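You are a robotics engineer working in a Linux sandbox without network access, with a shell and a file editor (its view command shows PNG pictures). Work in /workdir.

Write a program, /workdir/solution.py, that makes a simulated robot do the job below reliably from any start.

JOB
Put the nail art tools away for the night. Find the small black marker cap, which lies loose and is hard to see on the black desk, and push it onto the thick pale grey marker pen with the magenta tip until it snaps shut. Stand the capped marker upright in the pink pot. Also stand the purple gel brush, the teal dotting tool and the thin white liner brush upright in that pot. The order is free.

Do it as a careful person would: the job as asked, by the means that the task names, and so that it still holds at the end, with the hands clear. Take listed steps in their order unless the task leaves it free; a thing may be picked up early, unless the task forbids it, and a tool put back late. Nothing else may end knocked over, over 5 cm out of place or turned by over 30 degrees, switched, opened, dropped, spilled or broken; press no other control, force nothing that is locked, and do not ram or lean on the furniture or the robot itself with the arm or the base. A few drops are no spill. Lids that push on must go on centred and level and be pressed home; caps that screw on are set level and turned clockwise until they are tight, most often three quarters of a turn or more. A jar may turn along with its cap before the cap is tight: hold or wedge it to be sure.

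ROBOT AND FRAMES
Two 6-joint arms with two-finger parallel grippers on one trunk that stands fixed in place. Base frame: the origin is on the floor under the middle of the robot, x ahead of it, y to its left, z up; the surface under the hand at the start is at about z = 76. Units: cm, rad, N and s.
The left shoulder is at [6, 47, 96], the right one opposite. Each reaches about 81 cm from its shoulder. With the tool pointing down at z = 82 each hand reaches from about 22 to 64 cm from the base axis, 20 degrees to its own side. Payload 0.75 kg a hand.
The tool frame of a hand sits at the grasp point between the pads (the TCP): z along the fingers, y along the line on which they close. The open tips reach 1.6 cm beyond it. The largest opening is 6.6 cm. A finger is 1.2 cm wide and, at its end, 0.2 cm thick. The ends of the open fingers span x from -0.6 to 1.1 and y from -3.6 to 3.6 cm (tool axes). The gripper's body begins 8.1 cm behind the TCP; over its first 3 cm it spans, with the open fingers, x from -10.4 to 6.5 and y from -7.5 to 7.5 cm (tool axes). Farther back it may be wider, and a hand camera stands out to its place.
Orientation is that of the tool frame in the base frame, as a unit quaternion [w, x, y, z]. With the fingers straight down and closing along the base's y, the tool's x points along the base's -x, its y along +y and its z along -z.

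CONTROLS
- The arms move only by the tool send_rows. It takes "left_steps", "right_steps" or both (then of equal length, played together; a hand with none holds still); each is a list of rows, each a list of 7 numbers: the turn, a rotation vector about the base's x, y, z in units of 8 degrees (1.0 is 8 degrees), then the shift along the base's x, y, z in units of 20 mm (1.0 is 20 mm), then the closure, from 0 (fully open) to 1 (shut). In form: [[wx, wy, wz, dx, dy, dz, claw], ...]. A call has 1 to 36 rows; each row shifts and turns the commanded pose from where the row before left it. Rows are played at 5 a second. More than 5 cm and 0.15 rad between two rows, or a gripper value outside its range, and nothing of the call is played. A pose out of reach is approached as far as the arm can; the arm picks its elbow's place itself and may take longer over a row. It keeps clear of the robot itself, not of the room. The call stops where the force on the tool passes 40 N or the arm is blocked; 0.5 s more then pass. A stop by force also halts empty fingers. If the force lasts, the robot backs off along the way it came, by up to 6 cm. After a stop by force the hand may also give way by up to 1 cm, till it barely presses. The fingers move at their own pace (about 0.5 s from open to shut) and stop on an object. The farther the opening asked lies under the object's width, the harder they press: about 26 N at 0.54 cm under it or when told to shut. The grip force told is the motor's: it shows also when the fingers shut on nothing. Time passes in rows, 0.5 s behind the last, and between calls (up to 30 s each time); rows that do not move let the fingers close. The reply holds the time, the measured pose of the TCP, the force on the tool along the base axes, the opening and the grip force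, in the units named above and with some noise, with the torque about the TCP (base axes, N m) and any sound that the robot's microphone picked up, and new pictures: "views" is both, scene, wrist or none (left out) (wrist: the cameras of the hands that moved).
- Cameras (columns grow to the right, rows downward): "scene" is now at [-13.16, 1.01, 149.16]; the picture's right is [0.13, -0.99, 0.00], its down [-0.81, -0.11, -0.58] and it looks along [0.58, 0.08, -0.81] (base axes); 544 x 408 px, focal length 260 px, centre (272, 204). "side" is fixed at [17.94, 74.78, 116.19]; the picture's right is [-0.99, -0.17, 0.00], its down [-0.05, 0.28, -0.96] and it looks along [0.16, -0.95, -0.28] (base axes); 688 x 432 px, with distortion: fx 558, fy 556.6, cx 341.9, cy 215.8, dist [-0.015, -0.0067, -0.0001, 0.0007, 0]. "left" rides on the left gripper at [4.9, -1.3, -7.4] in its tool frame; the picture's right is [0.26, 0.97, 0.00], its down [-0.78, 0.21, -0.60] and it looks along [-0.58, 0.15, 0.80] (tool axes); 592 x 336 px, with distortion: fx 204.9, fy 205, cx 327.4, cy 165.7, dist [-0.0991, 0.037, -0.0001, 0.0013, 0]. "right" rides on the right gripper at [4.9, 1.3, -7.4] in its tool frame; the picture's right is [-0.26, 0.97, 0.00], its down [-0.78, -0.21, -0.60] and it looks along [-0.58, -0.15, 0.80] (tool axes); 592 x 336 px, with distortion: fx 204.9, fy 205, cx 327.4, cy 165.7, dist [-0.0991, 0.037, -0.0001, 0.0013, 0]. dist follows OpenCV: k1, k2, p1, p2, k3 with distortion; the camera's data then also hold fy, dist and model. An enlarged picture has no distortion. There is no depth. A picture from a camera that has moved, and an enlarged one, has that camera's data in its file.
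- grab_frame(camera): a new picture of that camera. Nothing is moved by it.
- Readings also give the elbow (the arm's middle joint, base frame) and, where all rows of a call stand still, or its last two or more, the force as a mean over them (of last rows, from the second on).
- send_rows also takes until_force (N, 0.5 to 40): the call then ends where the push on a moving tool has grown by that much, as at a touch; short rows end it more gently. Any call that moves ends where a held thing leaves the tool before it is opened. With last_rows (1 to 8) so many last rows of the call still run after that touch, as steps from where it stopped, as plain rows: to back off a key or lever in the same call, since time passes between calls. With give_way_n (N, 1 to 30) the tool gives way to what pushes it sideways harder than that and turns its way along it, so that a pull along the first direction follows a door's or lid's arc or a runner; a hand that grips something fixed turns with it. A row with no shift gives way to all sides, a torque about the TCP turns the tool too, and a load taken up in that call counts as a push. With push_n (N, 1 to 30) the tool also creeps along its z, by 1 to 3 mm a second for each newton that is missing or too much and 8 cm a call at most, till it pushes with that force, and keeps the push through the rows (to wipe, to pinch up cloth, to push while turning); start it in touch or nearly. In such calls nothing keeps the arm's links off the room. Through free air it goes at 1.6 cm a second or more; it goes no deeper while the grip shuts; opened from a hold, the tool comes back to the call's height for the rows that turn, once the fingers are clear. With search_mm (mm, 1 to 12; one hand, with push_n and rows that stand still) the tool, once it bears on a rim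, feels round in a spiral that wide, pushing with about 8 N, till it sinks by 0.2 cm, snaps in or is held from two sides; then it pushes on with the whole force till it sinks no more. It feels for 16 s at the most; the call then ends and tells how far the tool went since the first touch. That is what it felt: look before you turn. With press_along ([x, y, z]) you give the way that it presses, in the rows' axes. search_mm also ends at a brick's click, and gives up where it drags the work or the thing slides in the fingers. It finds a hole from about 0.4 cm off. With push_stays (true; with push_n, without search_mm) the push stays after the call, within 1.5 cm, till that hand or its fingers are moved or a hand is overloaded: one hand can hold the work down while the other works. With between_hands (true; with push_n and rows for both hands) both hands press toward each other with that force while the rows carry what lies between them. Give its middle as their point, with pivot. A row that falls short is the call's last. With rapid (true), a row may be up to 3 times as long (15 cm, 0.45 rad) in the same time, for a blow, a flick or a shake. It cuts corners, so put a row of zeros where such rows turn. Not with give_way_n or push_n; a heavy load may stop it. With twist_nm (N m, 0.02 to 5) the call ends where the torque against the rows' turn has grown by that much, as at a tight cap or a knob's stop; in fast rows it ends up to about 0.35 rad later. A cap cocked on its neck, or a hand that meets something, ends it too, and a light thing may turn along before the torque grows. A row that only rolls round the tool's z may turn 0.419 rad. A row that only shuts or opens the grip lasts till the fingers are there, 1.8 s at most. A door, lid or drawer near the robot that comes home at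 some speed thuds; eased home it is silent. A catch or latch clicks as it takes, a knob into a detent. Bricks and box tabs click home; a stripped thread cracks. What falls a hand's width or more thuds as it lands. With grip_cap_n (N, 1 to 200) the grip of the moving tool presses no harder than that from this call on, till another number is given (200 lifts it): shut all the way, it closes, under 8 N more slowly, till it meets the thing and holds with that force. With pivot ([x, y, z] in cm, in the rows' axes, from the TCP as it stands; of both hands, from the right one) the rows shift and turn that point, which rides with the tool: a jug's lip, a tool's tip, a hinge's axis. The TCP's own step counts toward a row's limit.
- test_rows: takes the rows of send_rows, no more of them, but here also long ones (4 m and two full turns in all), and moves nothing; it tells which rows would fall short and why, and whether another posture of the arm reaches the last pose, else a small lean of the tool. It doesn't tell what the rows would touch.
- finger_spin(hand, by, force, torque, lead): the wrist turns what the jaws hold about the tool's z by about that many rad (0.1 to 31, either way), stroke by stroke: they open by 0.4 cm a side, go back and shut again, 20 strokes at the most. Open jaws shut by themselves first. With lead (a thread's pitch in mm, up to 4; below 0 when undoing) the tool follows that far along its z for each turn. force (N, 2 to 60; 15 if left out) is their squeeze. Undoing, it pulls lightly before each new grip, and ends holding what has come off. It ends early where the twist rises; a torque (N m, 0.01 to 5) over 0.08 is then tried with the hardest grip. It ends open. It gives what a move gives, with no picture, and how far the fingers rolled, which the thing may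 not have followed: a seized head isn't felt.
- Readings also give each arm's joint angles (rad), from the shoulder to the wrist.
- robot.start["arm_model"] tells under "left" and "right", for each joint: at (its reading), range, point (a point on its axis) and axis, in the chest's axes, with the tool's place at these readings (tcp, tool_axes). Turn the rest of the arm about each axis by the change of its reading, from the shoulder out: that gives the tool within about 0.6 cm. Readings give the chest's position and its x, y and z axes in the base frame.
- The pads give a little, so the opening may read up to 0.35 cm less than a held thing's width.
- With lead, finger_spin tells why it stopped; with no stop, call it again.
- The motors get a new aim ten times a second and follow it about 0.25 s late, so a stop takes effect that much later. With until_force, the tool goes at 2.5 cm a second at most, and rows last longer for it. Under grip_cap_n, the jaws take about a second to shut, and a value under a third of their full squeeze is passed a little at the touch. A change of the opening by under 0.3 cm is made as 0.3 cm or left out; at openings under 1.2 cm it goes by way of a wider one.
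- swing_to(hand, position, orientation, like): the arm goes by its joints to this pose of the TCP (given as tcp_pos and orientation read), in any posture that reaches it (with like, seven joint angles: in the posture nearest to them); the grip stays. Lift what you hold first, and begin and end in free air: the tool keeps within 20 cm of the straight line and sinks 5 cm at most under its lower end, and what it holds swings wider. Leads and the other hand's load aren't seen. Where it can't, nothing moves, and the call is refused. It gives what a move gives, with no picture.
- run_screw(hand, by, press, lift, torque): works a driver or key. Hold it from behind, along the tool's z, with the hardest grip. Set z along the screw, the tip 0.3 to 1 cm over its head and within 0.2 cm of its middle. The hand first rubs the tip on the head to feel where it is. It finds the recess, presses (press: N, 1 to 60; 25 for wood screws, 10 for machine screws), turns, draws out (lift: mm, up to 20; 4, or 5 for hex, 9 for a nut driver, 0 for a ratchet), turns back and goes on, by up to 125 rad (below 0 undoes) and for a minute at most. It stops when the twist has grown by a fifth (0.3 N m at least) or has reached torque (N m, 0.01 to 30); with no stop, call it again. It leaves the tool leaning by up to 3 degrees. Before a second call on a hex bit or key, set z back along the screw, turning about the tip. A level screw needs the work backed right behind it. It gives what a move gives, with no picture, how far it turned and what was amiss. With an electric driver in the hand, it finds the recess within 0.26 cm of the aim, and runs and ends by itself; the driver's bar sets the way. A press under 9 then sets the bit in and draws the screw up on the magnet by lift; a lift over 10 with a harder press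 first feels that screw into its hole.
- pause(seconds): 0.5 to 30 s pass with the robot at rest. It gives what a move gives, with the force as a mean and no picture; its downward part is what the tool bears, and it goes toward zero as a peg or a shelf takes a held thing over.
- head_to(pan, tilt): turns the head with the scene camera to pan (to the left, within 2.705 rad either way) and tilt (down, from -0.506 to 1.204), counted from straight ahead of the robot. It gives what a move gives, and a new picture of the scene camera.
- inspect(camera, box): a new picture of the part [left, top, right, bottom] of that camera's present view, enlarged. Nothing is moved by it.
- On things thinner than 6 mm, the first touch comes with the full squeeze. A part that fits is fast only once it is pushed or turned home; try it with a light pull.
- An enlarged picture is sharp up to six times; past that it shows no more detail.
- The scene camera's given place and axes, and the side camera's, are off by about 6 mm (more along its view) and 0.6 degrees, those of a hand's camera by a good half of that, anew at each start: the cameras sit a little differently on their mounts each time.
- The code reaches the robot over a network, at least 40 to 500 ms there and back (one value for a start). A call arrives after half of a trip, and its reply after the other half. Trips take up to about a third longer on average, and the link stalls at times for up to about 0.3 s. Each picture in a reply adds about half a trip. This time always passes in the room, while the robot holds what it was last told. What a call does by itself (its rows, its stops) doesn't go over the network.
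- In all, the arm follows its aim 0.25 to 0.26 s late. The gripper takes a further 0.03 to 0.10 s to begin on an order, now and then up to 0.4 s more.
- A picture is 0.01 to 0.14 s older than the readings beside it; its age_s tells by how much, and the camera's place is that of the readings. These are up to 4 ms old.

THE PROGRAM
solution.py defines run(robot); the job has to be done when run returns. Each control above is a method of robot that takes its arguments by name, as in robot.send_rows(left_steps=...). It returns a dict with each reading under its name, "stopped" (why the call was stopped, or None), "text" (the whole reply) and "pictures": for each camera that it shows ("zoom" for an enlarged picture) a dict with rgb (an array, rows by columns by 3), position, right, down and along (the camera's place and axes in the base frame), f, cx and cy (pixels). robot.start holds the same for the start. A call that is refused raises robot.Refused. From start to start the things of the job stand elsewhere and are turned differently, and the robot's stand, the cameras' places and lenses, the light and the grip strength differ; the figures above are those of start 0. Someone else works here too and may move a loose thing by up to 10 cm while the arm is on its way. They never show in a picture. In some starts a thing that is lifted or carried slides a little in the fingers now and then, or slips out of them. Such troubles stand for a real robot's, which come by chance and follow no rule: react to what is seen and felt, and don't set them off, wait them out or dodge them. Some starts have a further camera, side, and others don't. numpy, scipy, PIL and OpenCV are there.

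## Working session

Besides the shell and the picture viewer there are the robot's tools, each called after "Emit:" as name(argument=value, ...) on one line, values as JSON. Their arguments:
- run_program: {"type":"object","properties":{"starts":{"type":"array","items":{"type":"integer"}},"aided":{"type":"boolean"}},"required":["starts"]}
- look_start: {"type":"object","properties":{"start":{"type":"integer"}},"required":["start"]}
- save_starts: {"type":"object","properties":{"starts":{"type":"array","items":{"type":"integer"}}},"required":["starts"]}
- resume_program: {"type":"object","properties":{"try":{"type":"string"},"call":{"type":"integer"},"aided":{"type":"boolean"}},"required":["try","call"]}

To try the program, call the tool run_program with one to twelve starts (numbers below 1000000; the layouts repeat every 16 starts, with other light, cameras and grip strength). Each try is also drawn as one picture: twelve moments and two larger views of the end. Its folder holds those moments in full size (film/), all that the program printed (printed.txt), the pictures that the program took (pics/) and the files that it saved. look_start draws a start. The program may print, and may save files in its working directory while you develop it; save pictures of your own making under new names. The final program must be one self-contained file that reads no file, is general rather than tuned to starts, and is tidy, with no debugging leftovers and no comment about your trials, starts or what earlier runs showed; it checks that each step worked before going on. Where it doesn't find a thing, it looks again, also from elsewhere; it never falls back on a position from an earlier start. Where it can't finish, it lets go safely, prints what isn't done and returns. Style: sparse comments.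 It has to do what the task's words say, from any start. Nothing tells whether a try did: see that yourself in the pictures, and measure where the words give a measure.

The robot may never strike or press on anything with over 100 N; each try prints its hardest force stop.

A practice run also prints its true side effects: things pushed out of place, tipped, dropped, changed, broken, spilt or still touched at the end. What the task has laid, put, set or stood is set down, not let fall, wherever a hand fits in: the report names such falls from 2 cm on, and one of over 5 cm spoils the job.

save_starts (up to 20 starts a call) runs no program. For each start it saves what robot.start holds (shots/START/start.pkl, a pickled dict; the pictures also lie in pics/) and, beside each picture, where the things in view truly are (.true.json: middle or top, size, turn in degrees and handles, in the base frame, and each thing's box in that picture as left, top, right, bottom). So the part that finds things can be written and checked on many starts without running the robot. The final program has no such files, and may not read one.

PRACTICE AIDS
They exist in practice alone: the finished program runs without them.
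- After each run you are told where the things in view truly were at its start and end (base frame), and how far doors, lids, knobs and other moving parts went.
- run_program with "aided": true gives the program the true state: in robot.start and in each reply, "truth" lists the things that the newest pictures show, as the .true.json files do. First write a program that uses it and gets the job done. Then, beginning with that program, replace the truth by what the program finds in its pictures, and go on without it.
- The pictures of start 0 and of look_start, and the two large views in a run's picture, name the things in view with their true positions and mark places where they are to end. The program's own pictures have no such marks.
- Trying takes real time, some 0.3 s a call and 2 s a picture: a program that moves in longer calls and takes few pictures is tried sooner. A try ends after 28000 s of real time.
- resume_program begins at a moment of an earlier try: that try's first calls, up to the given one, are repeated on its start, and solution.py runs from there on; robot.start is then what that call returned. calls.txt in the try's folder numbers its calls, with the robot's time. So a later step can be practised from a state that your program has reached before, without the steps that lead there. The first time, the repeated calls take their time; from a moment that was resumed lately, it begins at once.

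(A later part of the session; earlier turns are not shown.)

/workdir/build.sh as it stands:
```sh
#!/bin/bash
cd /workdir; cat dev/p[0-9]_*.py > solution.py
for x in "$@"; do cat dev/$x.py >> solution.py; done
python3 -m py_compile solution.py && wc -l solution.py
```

```bash
cd /workdir; cat dev/p3_arm.py dev/p4_cal.py; cat dev/debug.py; cat dev/state.py; cat dev/log.sh
```

```text
# ---------------------------------------------------------------- the robot's geometry and its errors

def camera_pose(picture):
    axes = np.stack([picture['right'], picture['down'], picture['along']], 1)
    return np.array(picture['position'], float), Rotation.from_matrix(axes).as_matrix()


def read_pose(reply, side):
    w, x, y, z = reply[side + '_orientation']
    return np.array(reply[side + '_tcp_pos'], float), Rotation.from_quat([x, y, z, w]).as_matrix()


class Head:
    """The scene camera, kept still. Its error is a shift and a turn in its own axes."""

    name, SPREAD = 'scene', np.array([0.5, 0.5, 0.8, 0.01, 0.01, 0.01])

    def __init__(self, picture):
        self.lens, self.balance = picture, white_balance(picture['rgb'])
        self.error, self.doubt = np.zeros(len(self.SPREAD)), 0.3
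        self.q = camera_pose(picture)

    def reading(self, picture):
        return camera_pose(picture)

    def placed(self, reading):
        position, axes = reading
        return position + axes @ self.error[:3], axes @ turn(self.error[3:])


class Lag:
    """How far each joint's command has to lead it: by a sag, and by a dead band along its way."""

    BAND = np.array([3.5, 18, 5.5, 1, 3, 2.5]) * 1e-3
    NOISE = np.array([2, 2.5, 3.5, 5, 5, 5]) * 1e-3

    def __init__(self):
        self.mean = np.c_[np.zeros(6), self.BAND]
        self.cov = np.array([np.diag([0.02, 0.2 * band]) ** 2 for band in self.BAND])

    def lead(self, way):
        return self.mean[:, 0] + way * self.mean[:, 1]

    def learn(self, lead, moved, way):
        """A Kalman filter step for the joints that stand at an edge of their band."""
        self.cov[:, 0, 0] += (0.0015 + 0.04 * norm(moved)) ** 2
        edge = np.where(way, way, np.sign(moved) * (abs(moved) > 0.002))
        for k in np.flatnonzero(edge):
            row = np.array([1, edge[k]])
            gain = self.cov[k] @ row / (row @ self.cov[k] @ row + self.NOISE[k] ** 2)
            self.mean[k] += gain * (lead[k] - row @ self.mean[k])
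            self.cov[k] -= np.outer(gain, row @ self.cov[k])
        self.mean[:, 1] = np.clip(self.mean[:, 1], 0.4 * self.BAND, 1.8 * self.BAND)


class Arm:
    """An arm with its gripper and camera. Its error holds the joints' offsets, a shift and a lean of the
    shoulder, and a shift and a turn of the camera's mount."""

    UPPER, FORE, HAND, BEND = 30.585, 30.0, 19.97, 0.19595
    SPREAD = np.array([0.04] * 6 + [0.6] * 3 + [0.006] * 2 + [0.3] * 3 + [0.006] * 3)
    GIVE = np.array([3.2, 4.2, 2.2, 1, 1, 1]) * 1e-3
    LOW = np.array([-0.8, -1.5, 0.8, -2.7, 0.33, -2.93])
    HIGH = np.array([2.2, 1.12, 2.8, 2.7, 2.1, 2.93])

    def __init__(self, name, start):
        self.name, self.mirror = name, -1 if name == 'left' else 1
        self.shoulder = np.array([6.0, -47.0 * self.mirror, 96.0])
        self.error, self.doubt = np.zeros(len(self.SPREAD)), 0.6
        self.lens = start['pictures'][name]
        self.balance = white_balance(self.lens['rgb'])
        (position, rotation), (eye, axes) = read_pose(start, name), camera_pose(self.lens)
        self.mount = rotation.T @ (eye - position), rotation.T @ axes
        self.read(start)
        self.aim, self.lag, self.aim_known, self.claw = self.q, Lag(), True, 0.0
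        self.load = self.hold = None
        inward = heading(1.15 * self.mirror)
        self.home = self.inverse(np.array([31, -33 * self.mirror, 101]), frame(0.25 * inward - Z, -inward))

    def read(self, reply):
        self.q = self.inverse(*read_pose(reply, self.name))
        self.angles = [float(angle) for angle in reply[self.name + '_joint angles']]
        self.opening = reply[self.name + '_gripper_width']
        self.force = np.array(reply[self.name + '_contact_force'])

    def chain(self, q):
        """Elbow, wrist and tool rotation for joint angles."""
        waist = about_z(self.mirror * q[0])
        elbow = self.shoulder + waist @ about_y(q[1] + self.BEND)[:, 2] * self.UPPER
        forearm = waist @ about_y(q[1] + q[2])
        rotation = forearm @ about_z(self.mirror * q[3]) @ about_y(q[4]) @ about_z(self.mirror * q[5])
        return elbow, elbow + forearm[:, 2] * self.FORE, rotation

    def forward(self, q):
        _, wrist, rotation = self.chain(q)
        return wrist + rotation[:, 2] * self.HAND, rotation

    def inverse(self, position, rotation):
        wrist = position - rotation[:, 2] * self.HAND - self.shoulder
        cosine = (wrist @ wrist - self.UPPER ** 2 - self.FORE ** 2) / (2 * self.UPPER * self.FORE)
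        bend = np.arccos(np.clip(cosine, -1, 1))
        lift = np.arctan2(norm(wrist[:2]), wrist[2]) - np.arctan2(self.FORE * np.sin(bend), self.UPPER + self.FORE * cosine)
        m = (about_z(bearing(wrist)) @ about_y(lift + bend)).T @ rotation
        return np.array([self.mirror * bearing(wrist), lift - self.BEND, bend + self.BEND, self.mirror * bearing(m[:, 2]),
                         np.arccos(np.clip(m[2, 2], -1, 1)), self.mirror * np.arctan2(m[2, 1], -m[2, 0])])

    def push(self, force):
        """The lead that the joints' commands need for the tool to push with a force."""
        moves = np.array([self.forward(self.q + step)[0] for step in np.eye(6) * 0.01]) - self.forward(self.q)[0]
        return self.GIVE * (moves @ force)

    def lean(self):
        x, y = self.error[9:11]
        return about_y(y) @ np.roll(about_y(x), -1, (0, 1))

    def pose(self, q=None):
        """Where the tool truly is at these joint readings, or now."""
        position, rotation = self.forward((self.q if q is None else q) + self.error[:6])
        lean = self.lean()
        return self.shoulder + self.error[6:9] + lean @ (position - self.shoulder), lean @ rotation

    def joints(self, pose):
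        """The joint readings at which the tool truly is at this pose."""
        back = self.lean().T
        return self.inverse(self.shoulder + back @ (pose[0] - self.shoulder - self.error[6:9]), back @ pose[1]) - self.error[:6]

    def strain(self, q):
        """A cost that grows towards the ends of the joints' useful ranges and is infinite beyond them."""
        slack = np.minimum(q - self.LOW, self.HIGH - q)
        return np.exp(-slack / [0.15, 0.15, 0.25, 0.15, 0.15, 0.15]).sum() if slack.min() > 0 else np.inf

    def reading(self, picture):
        eye, axes = camera_pose(picture)
        rotation = axes @ self.mount[1].T
        return self.inverse(eye - rotation @ self.mount[0], rotation)

    def placed(self, q):
        position, rotation = self.pose(q)
        return position + rotation @ (self.mount[0] + self.error[11:14]), rotation @ turn(self.error[14:17]) @ self.mount[1]

    def parts(self, pose=None, opening=None):
        position, rotation = pose or self.pose()
        return position + hand_shape(round(self.opening if opening is None else opening, 1)) @ rotation.T

    def forearm(self):
        """The corners of a box around the forearm."""
        elbow, wrist, _ = self.chain(self.q + self.error[:6])
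        return elbow + grid((-3.5, 3.5), (-3.5, 3.5), (-3, self.FORE + 3)) @ frame(wrist - elbow, Z).T

    def beads(self, pose=None, opening=None):
        """Spheres over the hand and along the forearm."""
        pose = pose or self.pose()
        parts = self.parts(pose, opening)
        shares = grid(*[span(0, 1, 0.25)] * 3)[:, None]
        weights = np.prod(np.where(grid([0, 1], [0, 1], [0, 1]), shares, 1 - shares), 2)
        points = np.concatenate([parts[:10].reshape(-1, 3), (weights @ parts[10:]).reshape(-1, 3)])
        forearm = np.linspace(*self.chain(self.joints(pose))[:2], 12)
        return np.r_[np.c_[points, np.full(len(points), 0.2)], np.c_[forearm, np.full(12, 4.5)]]

    def carried(self, pose=None):
        """The pose of the load for a pose of the tool."""
        position, rotation = pose or self.pose()
        return position + rotation @ self.hold[0], rotation @ self.hold[1]

    def note_hold(self):
        self.hold = hold_of(self.pose(), self.load.pose)


def hold_of(tool, thing):
    """A thing's pose in the tool frame."""
    return (thing[0] - tool[0]) @ tool[1], thing[1] @ tool[1]


def tool_pose(hold, thing, pointing):
    """The tool's pose that puts a held thing at a pose, turned about its axis so that the fingers point some way."""
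    across = Z if abs(hold[1][2]) < 0.85 else -X
    rotation = frame(thing[1], pointing) @ frame(hold[1], across).T
    return thing[0] - rotation @ hold[0], rotation


def shifted(pose, shift):
    return pose[0] + shift, pose[1]


def raised(pose, height):
    return shifted(pose, Z * height)


def backed(pose, distance):
    return shifted(pose, -distance * pose[1][:, 2])


def stand_gap(points):
    return np.maximum(points[..., 0] - STAND_EDGE, points[..., 2] - STAND_TOP).min()


def headroom(points):
    """Least distance from the desk, the things along its back and sides, and the robot's stand."""
    x, y, z = points.reshape(-1, 3).T
    floor = DESK + np.clip((x - 53) * 0.5, 0, 2) + np.clip((x - 62) * 4, 0, 30) + np.clip((abs(y) - 38) * 1.5, 0, 13)
    return min((z - floor).min(), stand_gap(points))


def bead_gap(a, b):
    return (norm(a[:, None, :3] - b[:, :3]) - a[:, 3:] - b[:, 3]).min()


def hand_gap(pose, opening, beads):
    """Least distance from a hand to the spheres, or of its body to the room."""
    shape = hand_shape(round(opening, 1))
    local = (beads[:, :3] - pose[0]) @ pose[1]
    near = norm(local + 8 * Z) < 20
    outside = np.maximum(np.maximum(shape.min(1) - local[near, None], local[near, None] - shape.max(1)), 0)
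    parts = pose[0] + shape @ pose[1].T
    return min((norm(outside) - beads[near, 3:]).min(initial=6), headroom(parts[10:]), stand_gap(parts[:10]))


def crowding(gap, least=0.25):
    return 3 * np.exp(-gap / 0.7) if gap > least else np.inf


# ---------------------------------------------------------------- calibration

def floating(thing):
    """Poses near those on the desk, with a free height and pitch besides."""
    def family(x):
        base, axis = thing.lying(x[..., :3])
        return base + Z * (x[..., 3:4] - x[..., 4:5] * thing.body / 2), unit(axis + Z * x[..., 4:5])
    return family


def sight_rod(view, rod, doubt):
    """Edges of a lying rod in a view whose camera may be off by some centimetres, or None."""
    _, x = rod.on_desk()
    family = floating(rod)
    steps = span(-doubt, doubt, 0.3)
    trials = grid(span(-doubt, doubt, 0.6), steps, span(-0.06, 0.06, 0.2 / doubt) * doubt, [0], [0])
    trials[:, :2] = trials[:, :2] @ about_z(x[2])[:2, :2].T
    spread = np.array([0.4, 0.4, 0.04, 0.4 * doubt, 0.02 * doubt])
    score, x = search(rod, [view], family, trials + np.r_[x, 0, 0], spread, keep=2)[0]
    if score < 0.35:
        return None
    x, share = fit(rod, [view], family, x, spread)
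    return Edges(view, rod, family(x), 0.08) if share > 0.4 else None


def adjust(sightings, blur=1.0):
    """Fit the errors of the cameras and the places of the things on the desk to all sightings together."""
    cameras = list({e.view.camera: None for e in sightings})
    views = list({e.view: None for e in sightings})
    places = {e.thing: e.thing.on_desk() for e in sightings}
    spreads = [c.SPREAD for c in cameras] + [np.array([3, 3, 0.3])[:len(x)] for _, x in places.values()]
    cuts, spread = np.cumsum([len(s) for s in spreads])[:-1], np.concatenate(spreads)

    def residuals(z):
        parts = np.split(z * spread, cuts)
        for camera, error in zip(cameras, parts):
            camera.error = error
        for (thing, (family, x)), shift in zip(places.items(), parts[len(cameras):]):
            thing.pose = family(x + shift)
        for view in views:
            view.place()
        return np.concatenate([soften(e.misfit(e.thing.pose) / blur) for e in sightings] + [z])

    z = np.zeros(len(spread))
    z[:cuts[len(cameras) - 1]] = np.concatenate([c.error / c.SPREAD for c in cameras])
    residuals(least_squares(residuals, z, max_nfev=15, ftol=1e-4).x)




# ================= development only
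import pickle, time, traceback, os
np.set_printoptions(precision=2, suppress=True, linewidth=200)
NAMES = {'marker': 'marker pen', 'cap': 'marker cap', 'pot': 'brush pot'}
LOG, TRUTH, OUT, REC = [], {}, open('dev.txt', 'w'), open('calls.pkl', 'wb')
JOB, STATES, _init = [], {}, Scout.__init__
def keep_job(s, r): _init(s, r); JOB.append(s)
Scout.__init__ = keep_job
def say(*a):
    print(*a, file=OUT, flush=True)
def slim(r):
    r = dict(r)
    r['pictures'] = {k: dict(p, rgb=cv2.imencode('.png', p['rgb'])[1]) for k, p in r.get('pictures', {}).items()}
    return r
class Spy:
    def __init__(s, robot):
        s.r, s.start, s.n, s.t, s.Refused = robot, robot.start, 0, 0, robot.Refused
        for t in robot.start.get('truth', []): TRUTH[t['name']] = t
        pickle.dump(('start', {}, slim(robot.start)), REC)
    def __getattr__(s, name):
        def f(**k):
            if JOB and JOB[0].head: STATES[s.n] = job_state(JOB[0])
            r = getattr(s.r, name)(**k); s.n += 1; s.t = r.get('time', s.t)
            pickle.dump((name, k, slim(r)), REC); REC.flush()
            for t in r.get('truth', []): TRUTH[t['name']] = t
            if r.get('stopped'): say('  STOP', s.n, r['stopped'])
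            if 'out of reach' in r.get('text', ''): say('  STOP', s.n, [l for l in r['text'].split('\n') if 'out of reach' in l])
            for l in r.get('text', '').split('\n'):
                if 'sound' in l.lower() or 'hear' in l.lower(): say('  SOUND', s.n, l)
            if s.n > 1500: raise SystemExit('too many calls')
            return r
        return f
def wrap(cls, name, after):
    f = getattr(cls, name)
    def g(self, *a, **k):
        n0 = self.robot.n; t0 = time.process_time()
        try: r = f(self, *a, **k)
        except Trouble as e:
            say(f'[{n0}-{self.robot.n}] {name} TROUBLE {e}'); raise
        text = after(self, r, *a, **k)
        if text is not None: say(f'[{n0}-{self.robot.n}] t{self.robot.t:.0f} c{time.process_time() - t0:.0f} {name}', text)
        return r
    setattr(cls, name, g)
def off(th):
    t = TRUTH.get(NAMES.get(th.name, th.name))
    return f"{th.name} {th.at(th.length / 2)} ax {th.axis}" + (f" d {th.at(th.length / 2) - t['centre']} tilt {t.get('tilt')}" if t else '')
def miss(arm, pose):
    p, R = arm.pose(); return f'{arm.name[0]} dp {p - pose[0]} dr {norm(turn_between(R, pose[1])):.3f} F {arm.force.round().astype(int)}'
wrap(Rig, 'settle', lambda s, r, arm, pose, tol: f'tol {tol} ' + miss(arm, pose))
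wrap(Rig, 'grip', lambda s, r, arm, o: f'{arm.name} {o} -> {arm.opening}' if o == 0 else None)
wrap(Scout, 'locate', lambda s, r, th, *a, **k: f'{r} {SCORE[0]} ' + (off(th) if r else th.name))
wrap(Scout, 'locate_in_pot', lambda s, r, th, views: [[draw(v, th, th.pose) for v in views if r], f'{r} {SCORE[0]} ' + (off(th) + f' butt {(th.base - s.pot.base)[:2]} lean {np.degrees(np.arccos(th.axis[2])):.0f}' if r else th.name)][1])
wrap(Scout, 'calibrate', lambda s, r: '\n'.join([''] + [f'{a.name} {np.degrees(a.error[:6])} {a.error[6:9]} {a.error[11:14]}' for a in s.arms] + [off(t) for t in s.rods if t.base is not None]))
wrap(Scout, 'find_cap', lambda s, r: off(s.cap))
wrap(Job, 'take', lambda s, r, arm, th, g: f'{arm.name} {off(th)} grasp {np.array(g.args[1:])} hold {arm.hold[0]} {arm.hold[1]}')
wrap(Job, 'check_hold', lambda s, r, arm, *a: f'{r:.2f} {off(arm.load)} hold {arm.hold[0]} {arm.hold[1]}')
wrap(Job, 'plan_capping', lambda s, r: f'{len(r)} ' + (f'cost {r[0][0]:.1f} {r[0][1].name} foot {r[0][3]} point {r[0][4]} pick {np.array(r[0][5].args[1:])}' if r else ''))
wrap(Job, 'sight_seat', lambda s, r, arm: f'{r - s.marker.at(s.marker.body)} {off(s.cap)}')
def true_gap():
    c, m = TRUTH.get('marker cap'), TRUTH.get('marker pen')
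    return f"true {np.array(c['centre']) - m['centre'] - [0, 0, 5.3]} tilt {c['tilt']} {m['tilt']}" if c and m else ''
wrap(Job, 'sight_mouth', lambda s, r, arm, seat: f'{r is not seat} {s.cap.base - r} F {arm.force.round()} w {arm.opening} {true_gap()}')
wrap(Job, 'start_cap', lambda s, r, arm, p: '')
wrap(Job, 'press', lambda s, r, arm, home: f'{r} {miss(arm, home)} w {arm.opening}')
wrap(Job, 'neck_shows', lambda s, r: f'{r}')
wrap(Job, 'put_down', lambda s, r, arm: arm.name)
wrap(Job, 'let_go', lambda s, r, arm, st: f'{arm.name} {st}')
wrap(Job, 'slots', lambda s, r, arm, rod, hold: f'{arm.name} {len(r)} ' + (f'cost {r[0][0]:.1f} point {r[0][1][1][:, 2]} axis {r[0][1][1] @ hold[1]}' if r else ''))
_command = Rig.command
def command(s, arm, aims, pace=3.0, rest=1):
    try: return _command(s, arm, aims, pace, rest)
    finally:
        if pace == .3 and rest == 2: say('   push', s.robot.n, arm.pose()[0], arm.force, arm.opening, true_gap())
Rig.command = command
SCORE = [None]
def scored(f):
    def g(thing, *a, **k):
        r = f(thing, *a, **k); SCORE[0] = np.array([x[0] for x in r[:2]])
        if thing.name == 'cap' and len(a) > 3: say('   cap spots', *[f'{x[0]:.2f}@{x[1][0][:2].round(1)}{"L" * int(x[1][1][2] < .7)}' for x in r[:8]])
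        return r
    return g
spot, spot_in_pot = scored(spot), scored(spot_in_pot)
_fit = fit
def fit(thing, views, family, start, spread, *a, **k):
    x, share = _fit(thing, views, family, start, spread, *a, **k)
    if len(x) != 5 or len(views) > 1:
        if share < .6 or len(x) == 5: say(f'    fit {thing.name} share {share:.2f} x {x if len(x) == 5 else x - start}', *[(v.drift * 1e3).round() for v in k.get('drifting', ())])
        if len(x) != 5 or not np.any(start):
            for v in views[:3]: draw(v, thing, family(x))
    return x, share
def draw(v, thing, pose):
    im = (255 * (np.clip(v.rgb, 0, 255) / 255) ** .6).astype(np.uint8)[..., ::-1].copy(); e = Edges(v, thing, pose, .1)
    s, o, _ = outline(v, thing, pose)
    for p in v.project(pose[0] + np.outer(s, pose[1]) + o): cv2.circle(im, tuple(np.clip(p, -9, 999).astype(int).tolist()), 1, (0, 0, 255))
    for p, m in zip(e.pixels, e.misfit(pose)): cv2.circle(im, tuple(p.astype(int).tolist()), 1, (0, 255, 0) if abs(m) < 2.5 else (255, 128, 0))
    LOG.append(0); cv2.imwrite(f'fit_{SPY.n:03d}_{len(LOG):03d}_{thing.name[:3]}_{v.camera.name}.jpg', im)
_run = run
def run(robot):
    global SPY
    SPY = Spy(robot)
    try: _run(SPY)
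    except Exception: say(traceback.format_exc()); print('EXCEPTION')
    pickle.dump(STATES, open('states.pkl', 'wb'))
    say('calls', SPY.n, 'time', SPY.t, 'cpu', time.process_time())
_route = Rig.route
def route(s, arm, target):
    try: return _route(s, arm, target)
    except Trouble:
        beads = s.obstacles(arm)
        say('   no route', s.robot.n, [f.name for f in traceback.extract_stack()[-4:-1]], arm.name, arm.pose()[0], arm.pose()[1][:, 2], arm.pose(target)[0], arm.pose(target)[1][:, 2], 'room', round(s.room(arm, arm.q, beads), 1), round(s.room(arm, target, beads), 1), 'other', s.other(arm).pose()[0]); raise
Rig.route = route
wrap(Scout, 'watch_pot', lambda s, r, arm: f'{arm.name} tcp {arm.pose()[0]} eye {arm.placed(arm.q)[0]} room {s.room(arm, arm.q, s.obstacles(arm)):.1f}')


# ================= development only: state of the job between calls
import copy
def job_state(job):
    def plain(o, skip=()): return {k: copy.deepcopy(v) for k, v in vars(o).items() if k not in skip}
    return dict(arms=[dict(plain(a, ('lens', 'lag', 'load')), lag=plain(a.lag), load=a.load and a.load.name) for a in job.arms],
                head=job.head and dict(plain(job.head, ('lens',)), lens={k: v for k, v in job.head.lens.items() if k != 'rgb'}, shape=job.head.lens['rgb'].shape),
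                things={k: plain(t) for k, t in job.things.items()}, calibrated=job.calibrated)
def restore(job, state):
    for k, t in job.things.items(): vars(t).update(state['things'][k])
    for a, s in zip(job.arms, state['arms']):
        s = dict(s); vars(a.lag).update(s.pop('lag')); load = s.pop('load'); vars(a).update(s); a.load = load and job.things[load]
    h = dict(state['head']); h['lens'] = dict(h['lens'], rgb=np.zeros(h.pop('shape'), np.uint8))
    job.head = Head.__new__(Head); vars(job.head).update(h); job.calibrated = state['calibrated']
#!/bin/bash
# log.sh run from to : compact view of dev.txt
grep -vE " settle |slots|cap spots|  push|    fit .* share (0\.[6-9]|1\.)" runs/$1/dev.txt | sed 's/\. / /g; s/  */ /g; s/\[ /[/g; s/ \]/]/g; s/ c[0-9]* / /' | cut -c1-${4:-150} | sed -n "${2:-1},${3:-999}p"
```

```bash
cd /workdir; ./build.sh; grep -n "truth\|open(\|pickle" solution.py; df -h /workdir | tail -1
```

```text
1721 solution.py
/dev/vda        252G  4.5G   77G   6% /
```

Emit:
run_program(starts=[48,49,50,51,52,53,54,55], aided=false)

```text
start 48: the program ran to its end; ended at 732 s after 349 calls; force stops 1, the hardest at 40 N; side effects: brush pot was pushed out of place; picture: runs/023_start48/film.png
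truly, at the start (base frame, cm): marker pen middle [39.1, 5.0, 76.6], turned -90.0 degrees; brush pot middle [52.6, 2.2, 79.8], turned -162.0 degrees; gel brush middle [30.9, 13.0, 76.4], turned -90.0 degrees; dotting tool middle [30.7, -9.0, 76.4], turned -90.0 degrees; liner brush middle [45.7, 17.0, 76.4], turned -90.0 degrees; marker cap middle [45.0, -8.0, 77.1], turned -90.0 degrees; gel polish box lid middle [61.4, -25.8, 77.9], turned to -0.0 degrees (shut 0.0, open 150.0); gel polish box middle [61.6, -25.7, 76.9], turned -72.0 degrees; mixing cup middle [67.9, -23.8, 76.8], turned -90.0 degrees; jar lid middle [72.0, -5.0, 78.1], turned -90.0 degrees
truly, at the end (base frame, cm): marker pen middle [47.5, 4.0, 82.1], turned -161.0 degrees; brush pot middle [46.1, 2.9, 79.8], turned -71.0 degrees; gel brush middle [47.7, 2.9, 82.4], turned 96.0 degrees; dotting tool middle [45.5, 4.9, 82.7], turned 140.0 degrees; liner brush middle [47.0, 0.6, 83.5], turned -3.0 degrees; gel polish bottle middle [54.5, -47.7, 78.0], turned -46.0 degrees; marker cap middle [49.5, 3.9, 87.1], turned -180.0 degrees; gel polish box lid middle [61.4, -25.8, 77.9], turned to -0.0 degrees (shut 0.0, open 150.0); swatch stick middle [57.0, -47.9, 76.2], turned -64.0 degrees; gel polish box middle [61.6, -25.7, 76.9], turned -72.0 degrees; brush cap middle [56.6, -53.6, 76.8], turned 16.0 degrees
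truly, parts that move: gel polish box lid turns from 0 (shut) to 150 (open) degrees: -0 at the start, -0 to -0 on the way, -0 at the end; nail tip case lid turns from 0 (shut) to 115 (open) degrees: -0 at the start, -0 to -0 on the way, -0 at the end
Setback: the dotting tool is not under the hand.
Setback: the left hand was stopped.
Setback: the left hand is held up.
Setback: the left hand is held up.
The marker is capped and all four tools stand in the pot.

start 49: the program ran to its end; ended at 512 s after 237 calls; force stops 0; side effects: none; picture: runs/023_start49/film.png
truly, at the start (base frame, cm): marker pen middle [39.1, 0.0, 76.6], turned -90.0 degrees; brush pot middle [51.9, 0.6, 79.8], turned -139.0 degrees; gel brush middle [30.9, 8.0, 76.4], turned -90.0 degrees; dotting tool middle [30.7, -14.0, 76.4], turned -90.0 degrees; liner brush middle [45.7, 12.0, 76.4], turned -90.0 degrees; marker cap middle [45.0, -13.0, 77.1], turned -90.0 degrees; gel polish box lid middle [61.4, -30.8, 77.9], turned to -0.0 degrees (shut 0.0, open 150.0); gel polish box middle [61.6, -30.7, 76.9], turned -72.0 degrees; mixing cup middle [67.9, -28.9, 76.8], turned -90.0 degrees; nail buffer middle [70.8, -30.2, 77.9], turned -87.0 degrees; jar lid middle [72.0, -10.0, 78.1], turned -90.0 degrees; nail buffer middle [70.4, -30.1, 76.6], turned -86.0 degrees
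truly, at the end (base frame, cm): marker pen middle [54.0, 0.6, 82.3], turned 96.0 degrees; brush pot middle [51.9, 0.6, 79.8], turned -139.0 degrees; gel brush middle [53.0, 2.7, 83.3], turned -3.0 degrees; dotting tool middle [50.0, 2.1, 83.5], turned 86.0 degrees; liner brush middle [51.3, -1.9, 83.5], turned 14.0 degrees; gel polish box lid middle [61.4, -30.8, 77.9], turned to -0.0 degrees (shut 0.0, open 150.0); gel polish bottle middle [54.5, -52.7, 78.0], turned -46.0 degrees; gel polish box middle [61.6, -30.7, 76.9], turned -72.0 degrees; swatch stick middle [57.0, -52.9, 76.2], turned -64.0 degrees; marker cap middle [55.1, 0.6, 87.5], turned 80.0 degrees; mixing cup middle [67.9, -28.9, 76.8], turned -90.0 degrees; brush cap middle [56.6, -58.6, 76.8], turned 16.0 degrees
truly, parts that move: gel polish box lid turns from 0 (shut) to 150 (open) degrees: -0 at the start, -0 to -0 on the way, -0 at the end; nail tip case lid turns from 0 (shut) to 115 (open) degrees: -0 at the start, -0 to -0 on the way, -0 at the end
The marker is capped and all four tools stand in the pot.

start 50: the program ran to its end; ended at 450 s after 243 calls; force stops 0; side effects: none; picture: runs/023_start50/film.png
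truly, at the start (base frame, cm): marker pen middle [39.1, 5.0, 76.6], turned -90.0 degrees; brush pot middle [53.2, -6.5, 79.8], turned 163.0 degrees; gel brush middle [30.9, 13.0, 76.4], turned -90.0 degrees; dotting tool middle [30.7, -9.0, 76.4], turned -90.0 degrees; liner brush middle [45.7, 17.0, 76.4], turned -90.0 degrees; marker cap middle [45.0, -8.0, 77.1], turned -90.0 degrees; gel polish box lid middle [61.4, -25.8, 77.9], turned to -0.0 degrees (shut 0.0, open 150.0); gel polish box middle [61.6, -25.7, 76.9], turned -72.0 degrees
truly, at the end (base frame, cm): marker pen middle [55.1, -5.9, 82.3], turned 87.0 degrees; brush pot middle [53.2, -6.5, 79.8], turned 163.0 degrees; gel brush middle [52.8, -8.9, 83.4], turned -19.0 degrees; dotting tool middle [52.1, -4.3, 83.5], turned 37.0 degrees; liner brush middle [50.8, -7.4, 83.5], turned -30.0 degrees; gel polish bottle middle [54.5, -47.7, 78.0], turned -46.0 degrees; gel polish box lid middle [61.4, -25.8, 77.9], turned to -0.0 degrees (shut 0.0, open 150.0); swatch stick middle [57.0, -47.9, 76.2], turned -64.0 degrees; marker cap middle [56.4, -5.4, 87.5], turned 69.0 degrees; gel polish box middle [61.6, -25.7, 76.9], turned -72.0 degrees; brush cap middle [56.6, -53.6, 76.8], turned 16.0 degrees
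truly, parts that move: gel polish box lid turns from 0 (shut) to 150 (open) degrees: -0 at the start, -0 to -0 on the way, -0 at the end; nail tip case lid turns from 0 (shut) to 115 (open) degrees: -0 at the start, -0 to -0 on the way, -0 at the end; ten second key slides from 0 (shut) to 2 (open) mm: -0 at the start, -0 to -0 on the way, -0 at the end; thirty second key slides from 0 (shut) to 2 (open) mm: -0 at the start, -0 to -0 on the way, -0 at the end; sixty second key slides from 0 (shut) to 2 (open) mm: -0 at the start, -0 to -0 on the way, -0 at the end
The marker is capped and all four tools stand in the pot.

start 51: the program ran to its end; ended at 462 s after 238 calls; force stops 0; side effects: none; picture: runs/023_start51/film.png
truly, at the start (base frame, cm): marker pen middle [39.1, -5.0, 76.6], turned -90.0 degrees; brush pot middle [54.2, 0.9, 79.8], turned 56.0 degrees; gel brush middle [30.9, 3.0, 76.4], turned -90.0 degrees; dotting tool middle [30.7, -19.0, 76.4], turned -90.0 degrees; liner brush middle [45.7, 7.0, 76.4], turned -90.0 degrees; marker cap middle [45.0, -18.0, 77.1], turned -90.0 degrees
truly, at the end (base frame, cm): marker pen middle [56.1, 1.0, 82.3], turned 89.0 degrees; brush pot middle [54.2, 0.9, 79.8], turned 56.0 degrees; gel brush middle [54.0, -1.5, 83.4], turned -11.0 degrees; dotting tool middle [54.6, 3.3, 83.5], turned 28.0 degrees; liner brush middle [52.3, -0.7, 83.6], turned -12.0 degrees; gel polish box lid middle [61.4, -35.8, 77.9], turned to -0.0 degrees (shut 0.0, open 150.0); gel polish box middle [61.6, -35.7, 76.9], turned -72.0 degrees; gel polish bottle middle [54.5, -57.7, 78.0], turned -46.0 degrees; marker cap middle [57.3, 1.0, 87.5], turned 97.0 degrees; mixing cup middle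 [67.9, -33.9, 76.8], turned -90.0 degrees; swatch stick middle [57.0, -57.9, 76.2], turned -64.0 degrees
truly, parts that move: gel polish box lid turns from 0 (shut) to 150 (open) degrees: -0 at the start, -0 to -0 on the way, -0 at the end; nail tip case lid turns from 0 (shut) to 115 (open) degrees: -0 at the start, -0 to -0 on the way, -0 at the end
Setback: the marker is not under the hand.
The marker is capped and all four tools stand in the pot.

start 52: the program ran to its end; ended at 644 s after 315 calls; force stops 1, the hardest at 40 N; side effects: none; picture: runs/023_start52/film.png
truly, at the start (base frame, cm): marker pen middle [39.1, 0.0, 76.6], turned -90.0 degrees; brush pot middle [53.6, -2.2, 79.8], turned -3.0 degrees; gel brush middle [30.9, 8.0, 76.4], turned -90.0 degrees; dotting tool middle [30.7, -14.0, 76.4], turned -90.0 degrees; liner brush middle [45.7, 12.0, 76.4], turned -90.0 degrees; marker cap middle [45.0, -13.0, 77.1], turned -90.0 degrees; gel polish box lid middle [61.4, -30.8, 77.9], turned to -0.0 degrees (shut 0.0, open 150.0); gel polish box middle [61.6, -30.7, 76.9], turned -72.0 degrees; mixing cup middle [67.9, -28.9, 76.8], turned -90.0 degrees; nail buffer middle [70.8, -30.2, 77.9], turned -87.0 degrees; nail buffer middle [70.4, -30.1, 76.6], turned -86.0 degrees; jar lid middle [72.0, -10.0, 78.1], turned -90.0 degrees; gel polish bottle middle [54.5, -52.7, 78.0], turned -46.0 degrees
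truly, at the end (base frame, cm): marker pen middle [54.5, -0.5, 82.1], turned 36.0 degrees; brush pot middle [53.3, -2.0, 79.8], turned -12.0 degrees; gel brush middle [51.0, -3.0, 83.3], turned -78.0 degrees; dotting tool middle [52.8, -0.3, 82.5], turned -43.0 degrees; liner brush middle [53.5, 0.4, 83.4], turned -48.0 degrees; gel polish box lid middle [61.4, -30.8, 77.9], turned to -0.0 degrees (shut 0.0, open 150.0); gel polish bottle middle [54.5, -52.7, 78.0], turned -46.0 degrees; gel polish box middle [61.6, -30.7, 76.9], turned -72.0 degrees; swatch stick middle [57.0, -52.9, 76.2], turned -64.0 degrees; marker cap middle [54.3, 1.4, 87.1], turned 21.0 degrees; brush cap middle [56.6, -58.6, 76.8], turned 16.0 degrees; mixing cup middle [67.9, -28.9, 76.8], turned -90.0 degrees
truly, parts that move: gel polish box lid turns from 0 (shut) to 150 (open) degrees: -0 at the start, -0 to -0 on the way, -0 at the end; nail tip case lid turns from 0 (shut) to 115 (open) degrees: -0 at the start, -0 to -0 on the way, -0 at the end
Setback: the left hand is held up.
Setback: the left hand was stopped.
Setback: the liner brush is not under the hand.
The liner brush was let go inside the pot, but is hidden there.
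The marker is capped and all four tools stand in the pot.

start 53: the program ran to its end; ended at 507 s after 231 calls; force stops 0; side effects: none; picture: runs/023_start53/film.png
truly, at the start (base frame, cm): marker pen middle [39.1, 5.0, 76.6], turned -90.0 degrees; brush pot middle [51.6, 3.0, 79.8], turned 72.0 degrees; gel brush middle [30.9, 13.0, 76.4], turned -90.0 degrees; dotting tool middle [30.7, -9.0, 76.4], turned -90.0 degrees; liner brush middle [45.7, 17.0, 76.4], turned -90.0 degrees; marker cap middle [45.0, -8.0, 77.1], turned -90.0 degrees; emery board middle [75.0, 16.0, 76.2], turned -90.0 degrees
truly, at the end (base frame, cm): marker pen middle [53.7, 2.9, 82.3], turned 93.0 degrees; brush pot middle [51.6, 3.0, 79.8], turned 72.0 degrees; gel brush middle [50.0, 1.2, 83.3], turned -68.0 degrees; dotting tool middle [52.9, 5.1, 83.5], turned -9.0 degrees; liner brush middle [50.6, 5.3, 83.5], turned 9.0 degrees; gel polish bottle middle [54.5, -47.7, 78.0], turned -46.0 degrees; gel polish box lid middle [61.4, -25.8, 77.9], turned to -0.0 degrees (shut 0.0, open 150.0); swatch stick middle [57.0, -47.9, 76.2], turned -64.0 degrees; gel polish box middle [61.6, -25.7, 76.9], turned -72.0 degrees; marker cap middle [54.9, 3.1, 87.5], turned 46.0 degrees; brush cap middle [56.6, -53.6, 76.8], turned 16.0 degrees
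truly, parts that move: gel polish box lid turns from 0 (shut) to 150 (open) degrees: -0 at the start, -0 to -0 on the way, -0 at the end; nail tip case lid turns from 0 (shut) to 115 (open) degrees: -0 at the start, -0 to -0 on the way, -0 at the end
Setback: the gel brush slipped out.
The marker is capped and all four tools stand in the pot.

start 54: the program ran to its end; ended at 426 s after 222 calls; force stops 0; side effects: none; picture: runs/023_start54/film.png
truly, at the start (base frame, cm): marker pen middle [39.1, -5.0, 76.6], turned -90.0 degrees; brush pot middle [53.9, -1.0, 79.8], turned -20.0 degrees; gel brush middle [30.9, 3.0, 76.4], turned -90.0 degrees; dotting tool middle [30.7, -19.0, 76.4], turned -90.0 degrees; liner brush middle [45.7, 7.0, 76.4], turned -90.0 degrees; marker cap middle [45.0, -18.0, 77.1], turned -90.0 degrees; gel polish box lid middle [61.4, -35.8, 77.9], turned to -0.0 degrees (shut 0.0, open 150.0); gel polish box middle [61.6, -35.7, 76.9], turned -72.0 degrees; mixing cup middle [67.9, -33.8, 76.8], turned -90.0 degrees
truly, at the end (base frame, cm): marker pen middle [55.8, -1.7, 82.3], turned 71.0 degrees; brush pot middle [53.9, -1.0, 79.8], turned -20.0 degrees; gel brush middle [54.0, 1.5, 83.4], turned 31.0 degrees; dotting tool middle [51.5, -0.1, 83.5], turned 100.0 degrees; liner brush middle [51.6, -1.9, 83.5], turned 114.0 degrees; gel polish box lid middle [61.4, -35.8, 77.9], turned to -0.0 degrees (shut 0.0, open 150.0); gel polish box middle [61.6, -35.7, 76.9], turned -72.0 degrees; gel polish bottle middle [54.5, -57.7, 78.0], turned -46.0 degrees; marker cap middle [57.0, -2.0, 87.5], turned -36.0 degrees; swatch stick middle [57.0, -57.9, 76.2], turned -64.0 degrees; mixing cup middle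 [67.9, -33.8, 76.8], turned -90.0 degrees
truly, parts that move: gel polish box lid turns from 0 (shut) to 150 (open) degrees: -0 at the start, -0 to -0 on the way, -0 at the end; nail tip case lid turns from 0 (shut) to 115 (open) degrees: -0 at the start, -0 to -0 on the way, -0 at the end
The marker is capped and all four tools stand in the pot.

start 55: the program ran to its end; ended at 430 s after 229 calls; force stops 0; side effects: none; picture: runs/023_start55/film.png
truly, at the start (base frame, cm): marker pen middle [39.1, 5.0, 76.6], turned -90.0 degrees; brush pot middle [47.6, -1.1, 79.8], turned 18.0 degrees; gel brush middle [30.9, 13.0, 76.4], turned -90.0 degrees; dotting tool middle [30.7, -9.0, 76.4], turned -90.0 degrees; liner brush middle [45.7, 17.0, 76.4], turned -90.0 degrees; marker cap middle [45.0, -8.0, 77.1], turned -90.0 degrees; gel polish box lid middle [61.4, -25.8, 77.9], turned to -0.0 degrees (shut 0.0, open 150.0); gel polish box middle [61.6, -25.7, 76.9], turned -72.0 degrees; mixing cup middle [67.9, -23.8, 76.8], turned -90.0 degrees
truly, at the end (base frame, cm): marker pen middle [49.6, -1.0, 82.3], turned 117.0 degrees; brush pot middle [47.6, -1.1, 79.8], turned 18.0 degrees; gel brush middle [45.8, -2.6, 83.3], turned -68.0 degrees; dotting tool middle [46.7, 1.1, 83.4], turned 9.0 degrees; liner brush middle [45.9, 0.7, 83.5], turned -107.0 degrees; gel polish bottle middle [54.5, -47.7, 78.0], turned -46.0 degrees; gel polish box lid middle [61.4, -25.8, 77.9], turned to -0.0 degrees (shut 0.0, open 150.0); swatch stick middle [57.0, -47.9, 76.2], turned -64.0 degrees; marker cap middle [50.7, -1.0, 87.6], turned 34.0 degrees; gel polish box middle [61.6, -25.7, 76.9], turned -72.0 degrees; brush cap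 middle [56.6, -53.6, 76.8], turned 16.0 degrees
truly, parts that move: gel polish box lid turns from 0 (shut) to 150 (open) degrees: -0 at the start, -0 to -0 on the way, -0 at the end; nail tip case lid turns from 0 (shut) to 115 (open) degrees: -0 at the start, -0 to -0 on the way, -0 at the end
The marker is capped and all four tools stand in the pot.
```

View /workdir/runs/023_start48/film.png

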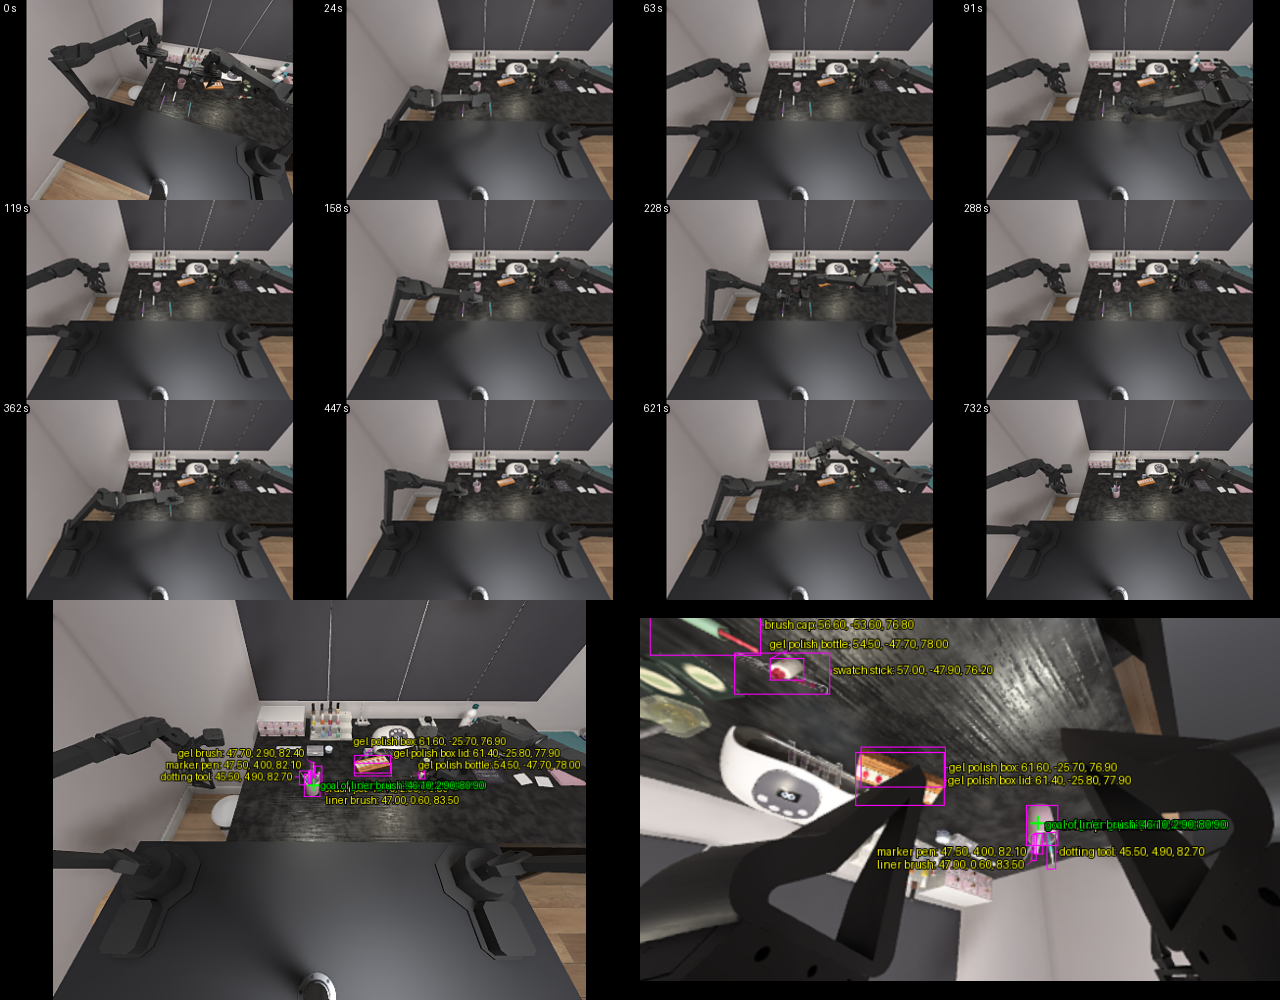

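```bash
cd /workdir; ls runs/023_start48 | head; cat runs/023_start48/printed.txt; sed -n 1,5p runs/023_start48/calls.txt | cut -c1-200; grep -n -i "stop" runs/023_start48/calls.txt | cut -c1-250; grep -n -i "stop" runs/023_start52/calls.txt | cut -c1-250; cp solution.py dev/sol_023.py
```

```text
calls.txt
film
film.png
pics
printed.txt
solution.py
Setback: the dotting tool is not under the hand.
Setback: the left hand was stopped.
Setback: the left hand is held up.
Setback: the left hand is held up.
The marker is capped and all four tools stand in the pot.
1 3.0 s send_rows
2 6.0 s send_rows
3 7.5 s head_to
4 8.0 s inspect
5 16.9 s send_rows
```

```bash
cd /workdir; ./build.sh state debug
```

```text
1850 solution.py
```

Emit:
run_program(starts=[48,52,53], aided=true)

```text
start 48: the program ran to its end; ended at 522 s after 245 calls; force stops 0; side effects: none; picture: runs/024_start48/film.png
truly, at the start (base frame, cm): marker pen middle [39.1, 5.0, 76.6], turned -90.0 degrees; brush pot middle [52.6, 2.2, 79.8], turned -162.0 degrees; gel brush middle [30.9, 13.0, 76.4], turned -90.0 degrees; dotting tool middle [30.7, -9.0, 76.4], turned -90.0 degrees; liner brush middle [45.7, 17.0, 76.4], turned -90.0 degrees; marker cap middle [45.0, -8.0, 77.1], turned -90.0 degrees; gel polish box lid middle [61.4, -25.8, 77.9], turned to -0.0 degrees (shut 0.0, open 150.0); gel polish box middle [61.6, -25.7, 76.9], turned -72.0 degrees; mixing cup middle [67.9, -23.8, 76.8], turned -90.0 degrees; jar lid middle [72.0, -5.0, 78.1], turned -90.0 degrees
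truly, at the end (base frame, cm): marker pen middle [54.6, 2.3, 82.3], turned -164.0 degrees; brush pot middle [52.6, 2.2, 79.8], turned -162.0 degrees; gel brush middle [51.7, 4.4, 83.3], turned 9.0 degrees; dotting tool middle [52.2, -0.3, 83.5], turned -9.0 degrees; liner brush middle [50.2, 1.5, 83.5], turned -20.0 degrees; gel polish bottle middle [54.5, -47.7, 78.0], turned -46.0 degrees; gel polish box lid middle [61.4, -25.8, 77.9], turned to -0.0 degrees (shut 0.0, open 150.0); swatch stick middle [57.0, -47.9, 76.2], turned -64.0 degrees; gel polish box middle [61.6, -25.7, 76.9], turned -72.0 degrees; brush cap middle [56.6, -53.6, 76.8], turned 16.0 degrees; marker cap middle [55.6, 2.3, 87.6], turned 27.0 degrees
truly, parts that move: gel polish box lid turns from 0 (shut) to 150 (open) degrees: -0 at the start, -0 to -0 on the way, -0 at the end; nail tip case lid turns from 0 (shut) to 115 (open) degrees: -0 at the start, -0 to -0 on the way, -0 at the end; ten second key slides from 0 (shut) to 2 (open) mm: -0 at the start, -0 to -0 on the way, -0 at the end
Setback: the marker is not under the hand.
The marker is capped and all four tools stand in the pot.

start 52: the program ran to its end; ended at 488 s after 241 calls; force stops 0; side effects: none; picture: runs/024_start52/film.png
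truly, at the start (base frame, cm): marker pen middle [39.1, 0.0, 76.6], turned -90.0 degrees; brush pot middle [53.6, -2.2, 79.8], turned -3.0 degrees; gel brush middle [30.9, 8.0, 76.4], turned -90.0 degrees; dotting tool middle [30.7, -14.0, 76.4], turned -90.0 degrees; liner brush middle [45.7, 12.0, 76.4], turned -90.0 degrees; marker cap middle [45.0, -13.0, 77.1], turned -90.0 degrees; gel polish box lid middle [61.4, -30.8, 77.9], turned to -0.0 degrees (shut 0.0, open 150.0); gel polish box middle [61.6, -30.7, 76.9], turned -72.0 degrees; mixing cup middle [67.9, -28.9, 76.8], turned -90.0 degrees; nail buffer middle [70.8, -30.2, 77.9], turned -87.0 degrees; nail buffer middle [70.4, -30.1, 76.6], turned -86.0 degrees; jar lid middle [72.0, -10.0, 78.1], turned -90.0 degrees; gel polish bottle middle [54.5, -52.7, 78.0], turned -46.0 degrees
truly, at the end (base frame, cm): marker pen middle [55.5, -1.5, 82.3], turned 114.0 degrees; brush pot middle [53.6, -2.2, 79.8], turned -3.0 degrees; gel brush middle [54.3, -4.6, 83.3], turned -23.0 degrees; dotting tool middle [53.2, 0.2, 83.5], turned 35.0 degrees; liner brush middle [51.4, -3.6, 83.5], turned -20.0 degrees; gel polish box lid middle [61.4, -30.8, 77.9], turned to -0.0 degrees (shut 0.0, open 150.0); gel polish bottle middle [54.5, -52.7, 78.0], turned -46.0 degrees; gel polish box middle [61.6, -30.7, 76.9], turned -72.0 degrees; swatch stick middle [57.0, -52.9, 76.2], turned -64.0 degrees; marker cap middle [56.5, -1.2, 87.6], turned 69.0 degrees; brush cap middle [56.6, -58.6, 76.8], turned 16.0 degrees; mixing cup middle [67.9, -28.9, 76.8], turned -90.0 degrees
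truly, parts that move: gel polish box lid turns from 0 (shut) to 150 (open) degrees: -0 at the start, -0 to -0 on the way, -0 at the end; nail tip case lid turns from 0 (shut) to 115 (open) degrees: -0 at the start, -0 to -0 on the way, -0 at the end
The marker is capped and all four tools stand in the pot.

start 53: the program ran to its end; ended at 471 s after 213 calls; force stops 0; side effects: dotting tool was dropped, not set down; picture: runs/024_start53/film.png
truly, at the start (base frame, cm): marker pen middle [39.1, 5.0, 76.6], turned -90.0 degrees; brush pot middle [51.6, 3.0, 79.8], turned 72.0 degrees; gel brush middle [30.9, 13.0, 76.4], turned -90.0 degrees; dotting tool middle [30.7, -9.0, 76.4], turned -90.0 degrees; liner brush middle [45.7, 17.0, 76.4], turned -90.0 degrees; marker cap middle [45.0, -8.0, 77.1], turned -90.0 degrees; emery board middle [75.0, 16.0, 76.2], turned -90.0 degrees
truly, at the end (base frame, cm): marker pen middle [53.7, 3.0, 82.3], turned 95.0 degrees; brush pot middle [51.6, 3.0, 79.8], turned 72.0 degrees; gel brush middle [49.9, 1.3, 83.3], turned -70.0 degrees; dotting tool middle [53.8, 7.3, 76.4], turned -103.0 degrees; liner brush middle [52.5, 5.4, 83.5], turned 7.0 degrees; gel polish bottle middle [54.5, -47.7, 78.0], turned -46.0 degrees; gel polish box lid middle [61.4, -25.8, 77.9], turned to -0.0 degrees (shut 0.0, open 150.0); swatch stick middle [57.0, -47.9, 76.2], turned -64.0 degrees; gel polish box middle [61.6, -25.7, 76.9], turned -72.0 degrees; marker cap middle [54.8, 3.0, 87.5], turned 40.0 degrees; brush cap middle [56.6, -53.6, 76.8], turned 16.0 degrees
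truly, parts that move: gel polish box lid turns from 0 (shut) to 150 (open) degrees: -0 at the start, -0 to -0 on the way, -0 at the end; nail tip case lid turns from 0 (shut) to 115 (open) degrees: -0 at the start, -0 to -0 on the way, -0 at the end
Setback: the dotting tool slipped out.
Setback: the dotting tool cannot be reached.
Setback: the dotting tool cannot be reached.
Setback: the dotting tool cannot be reached.
Setback: the dotting tool cannot be reached.
Setback: the dotting tool cannot be reached.
Setback: the dotting tool cannot be reached.
Setback: the dotting tool cannot be reached.
Setback: the dotting tool cannot be reached.
Not done: stand the dotting tool in the pot.
```

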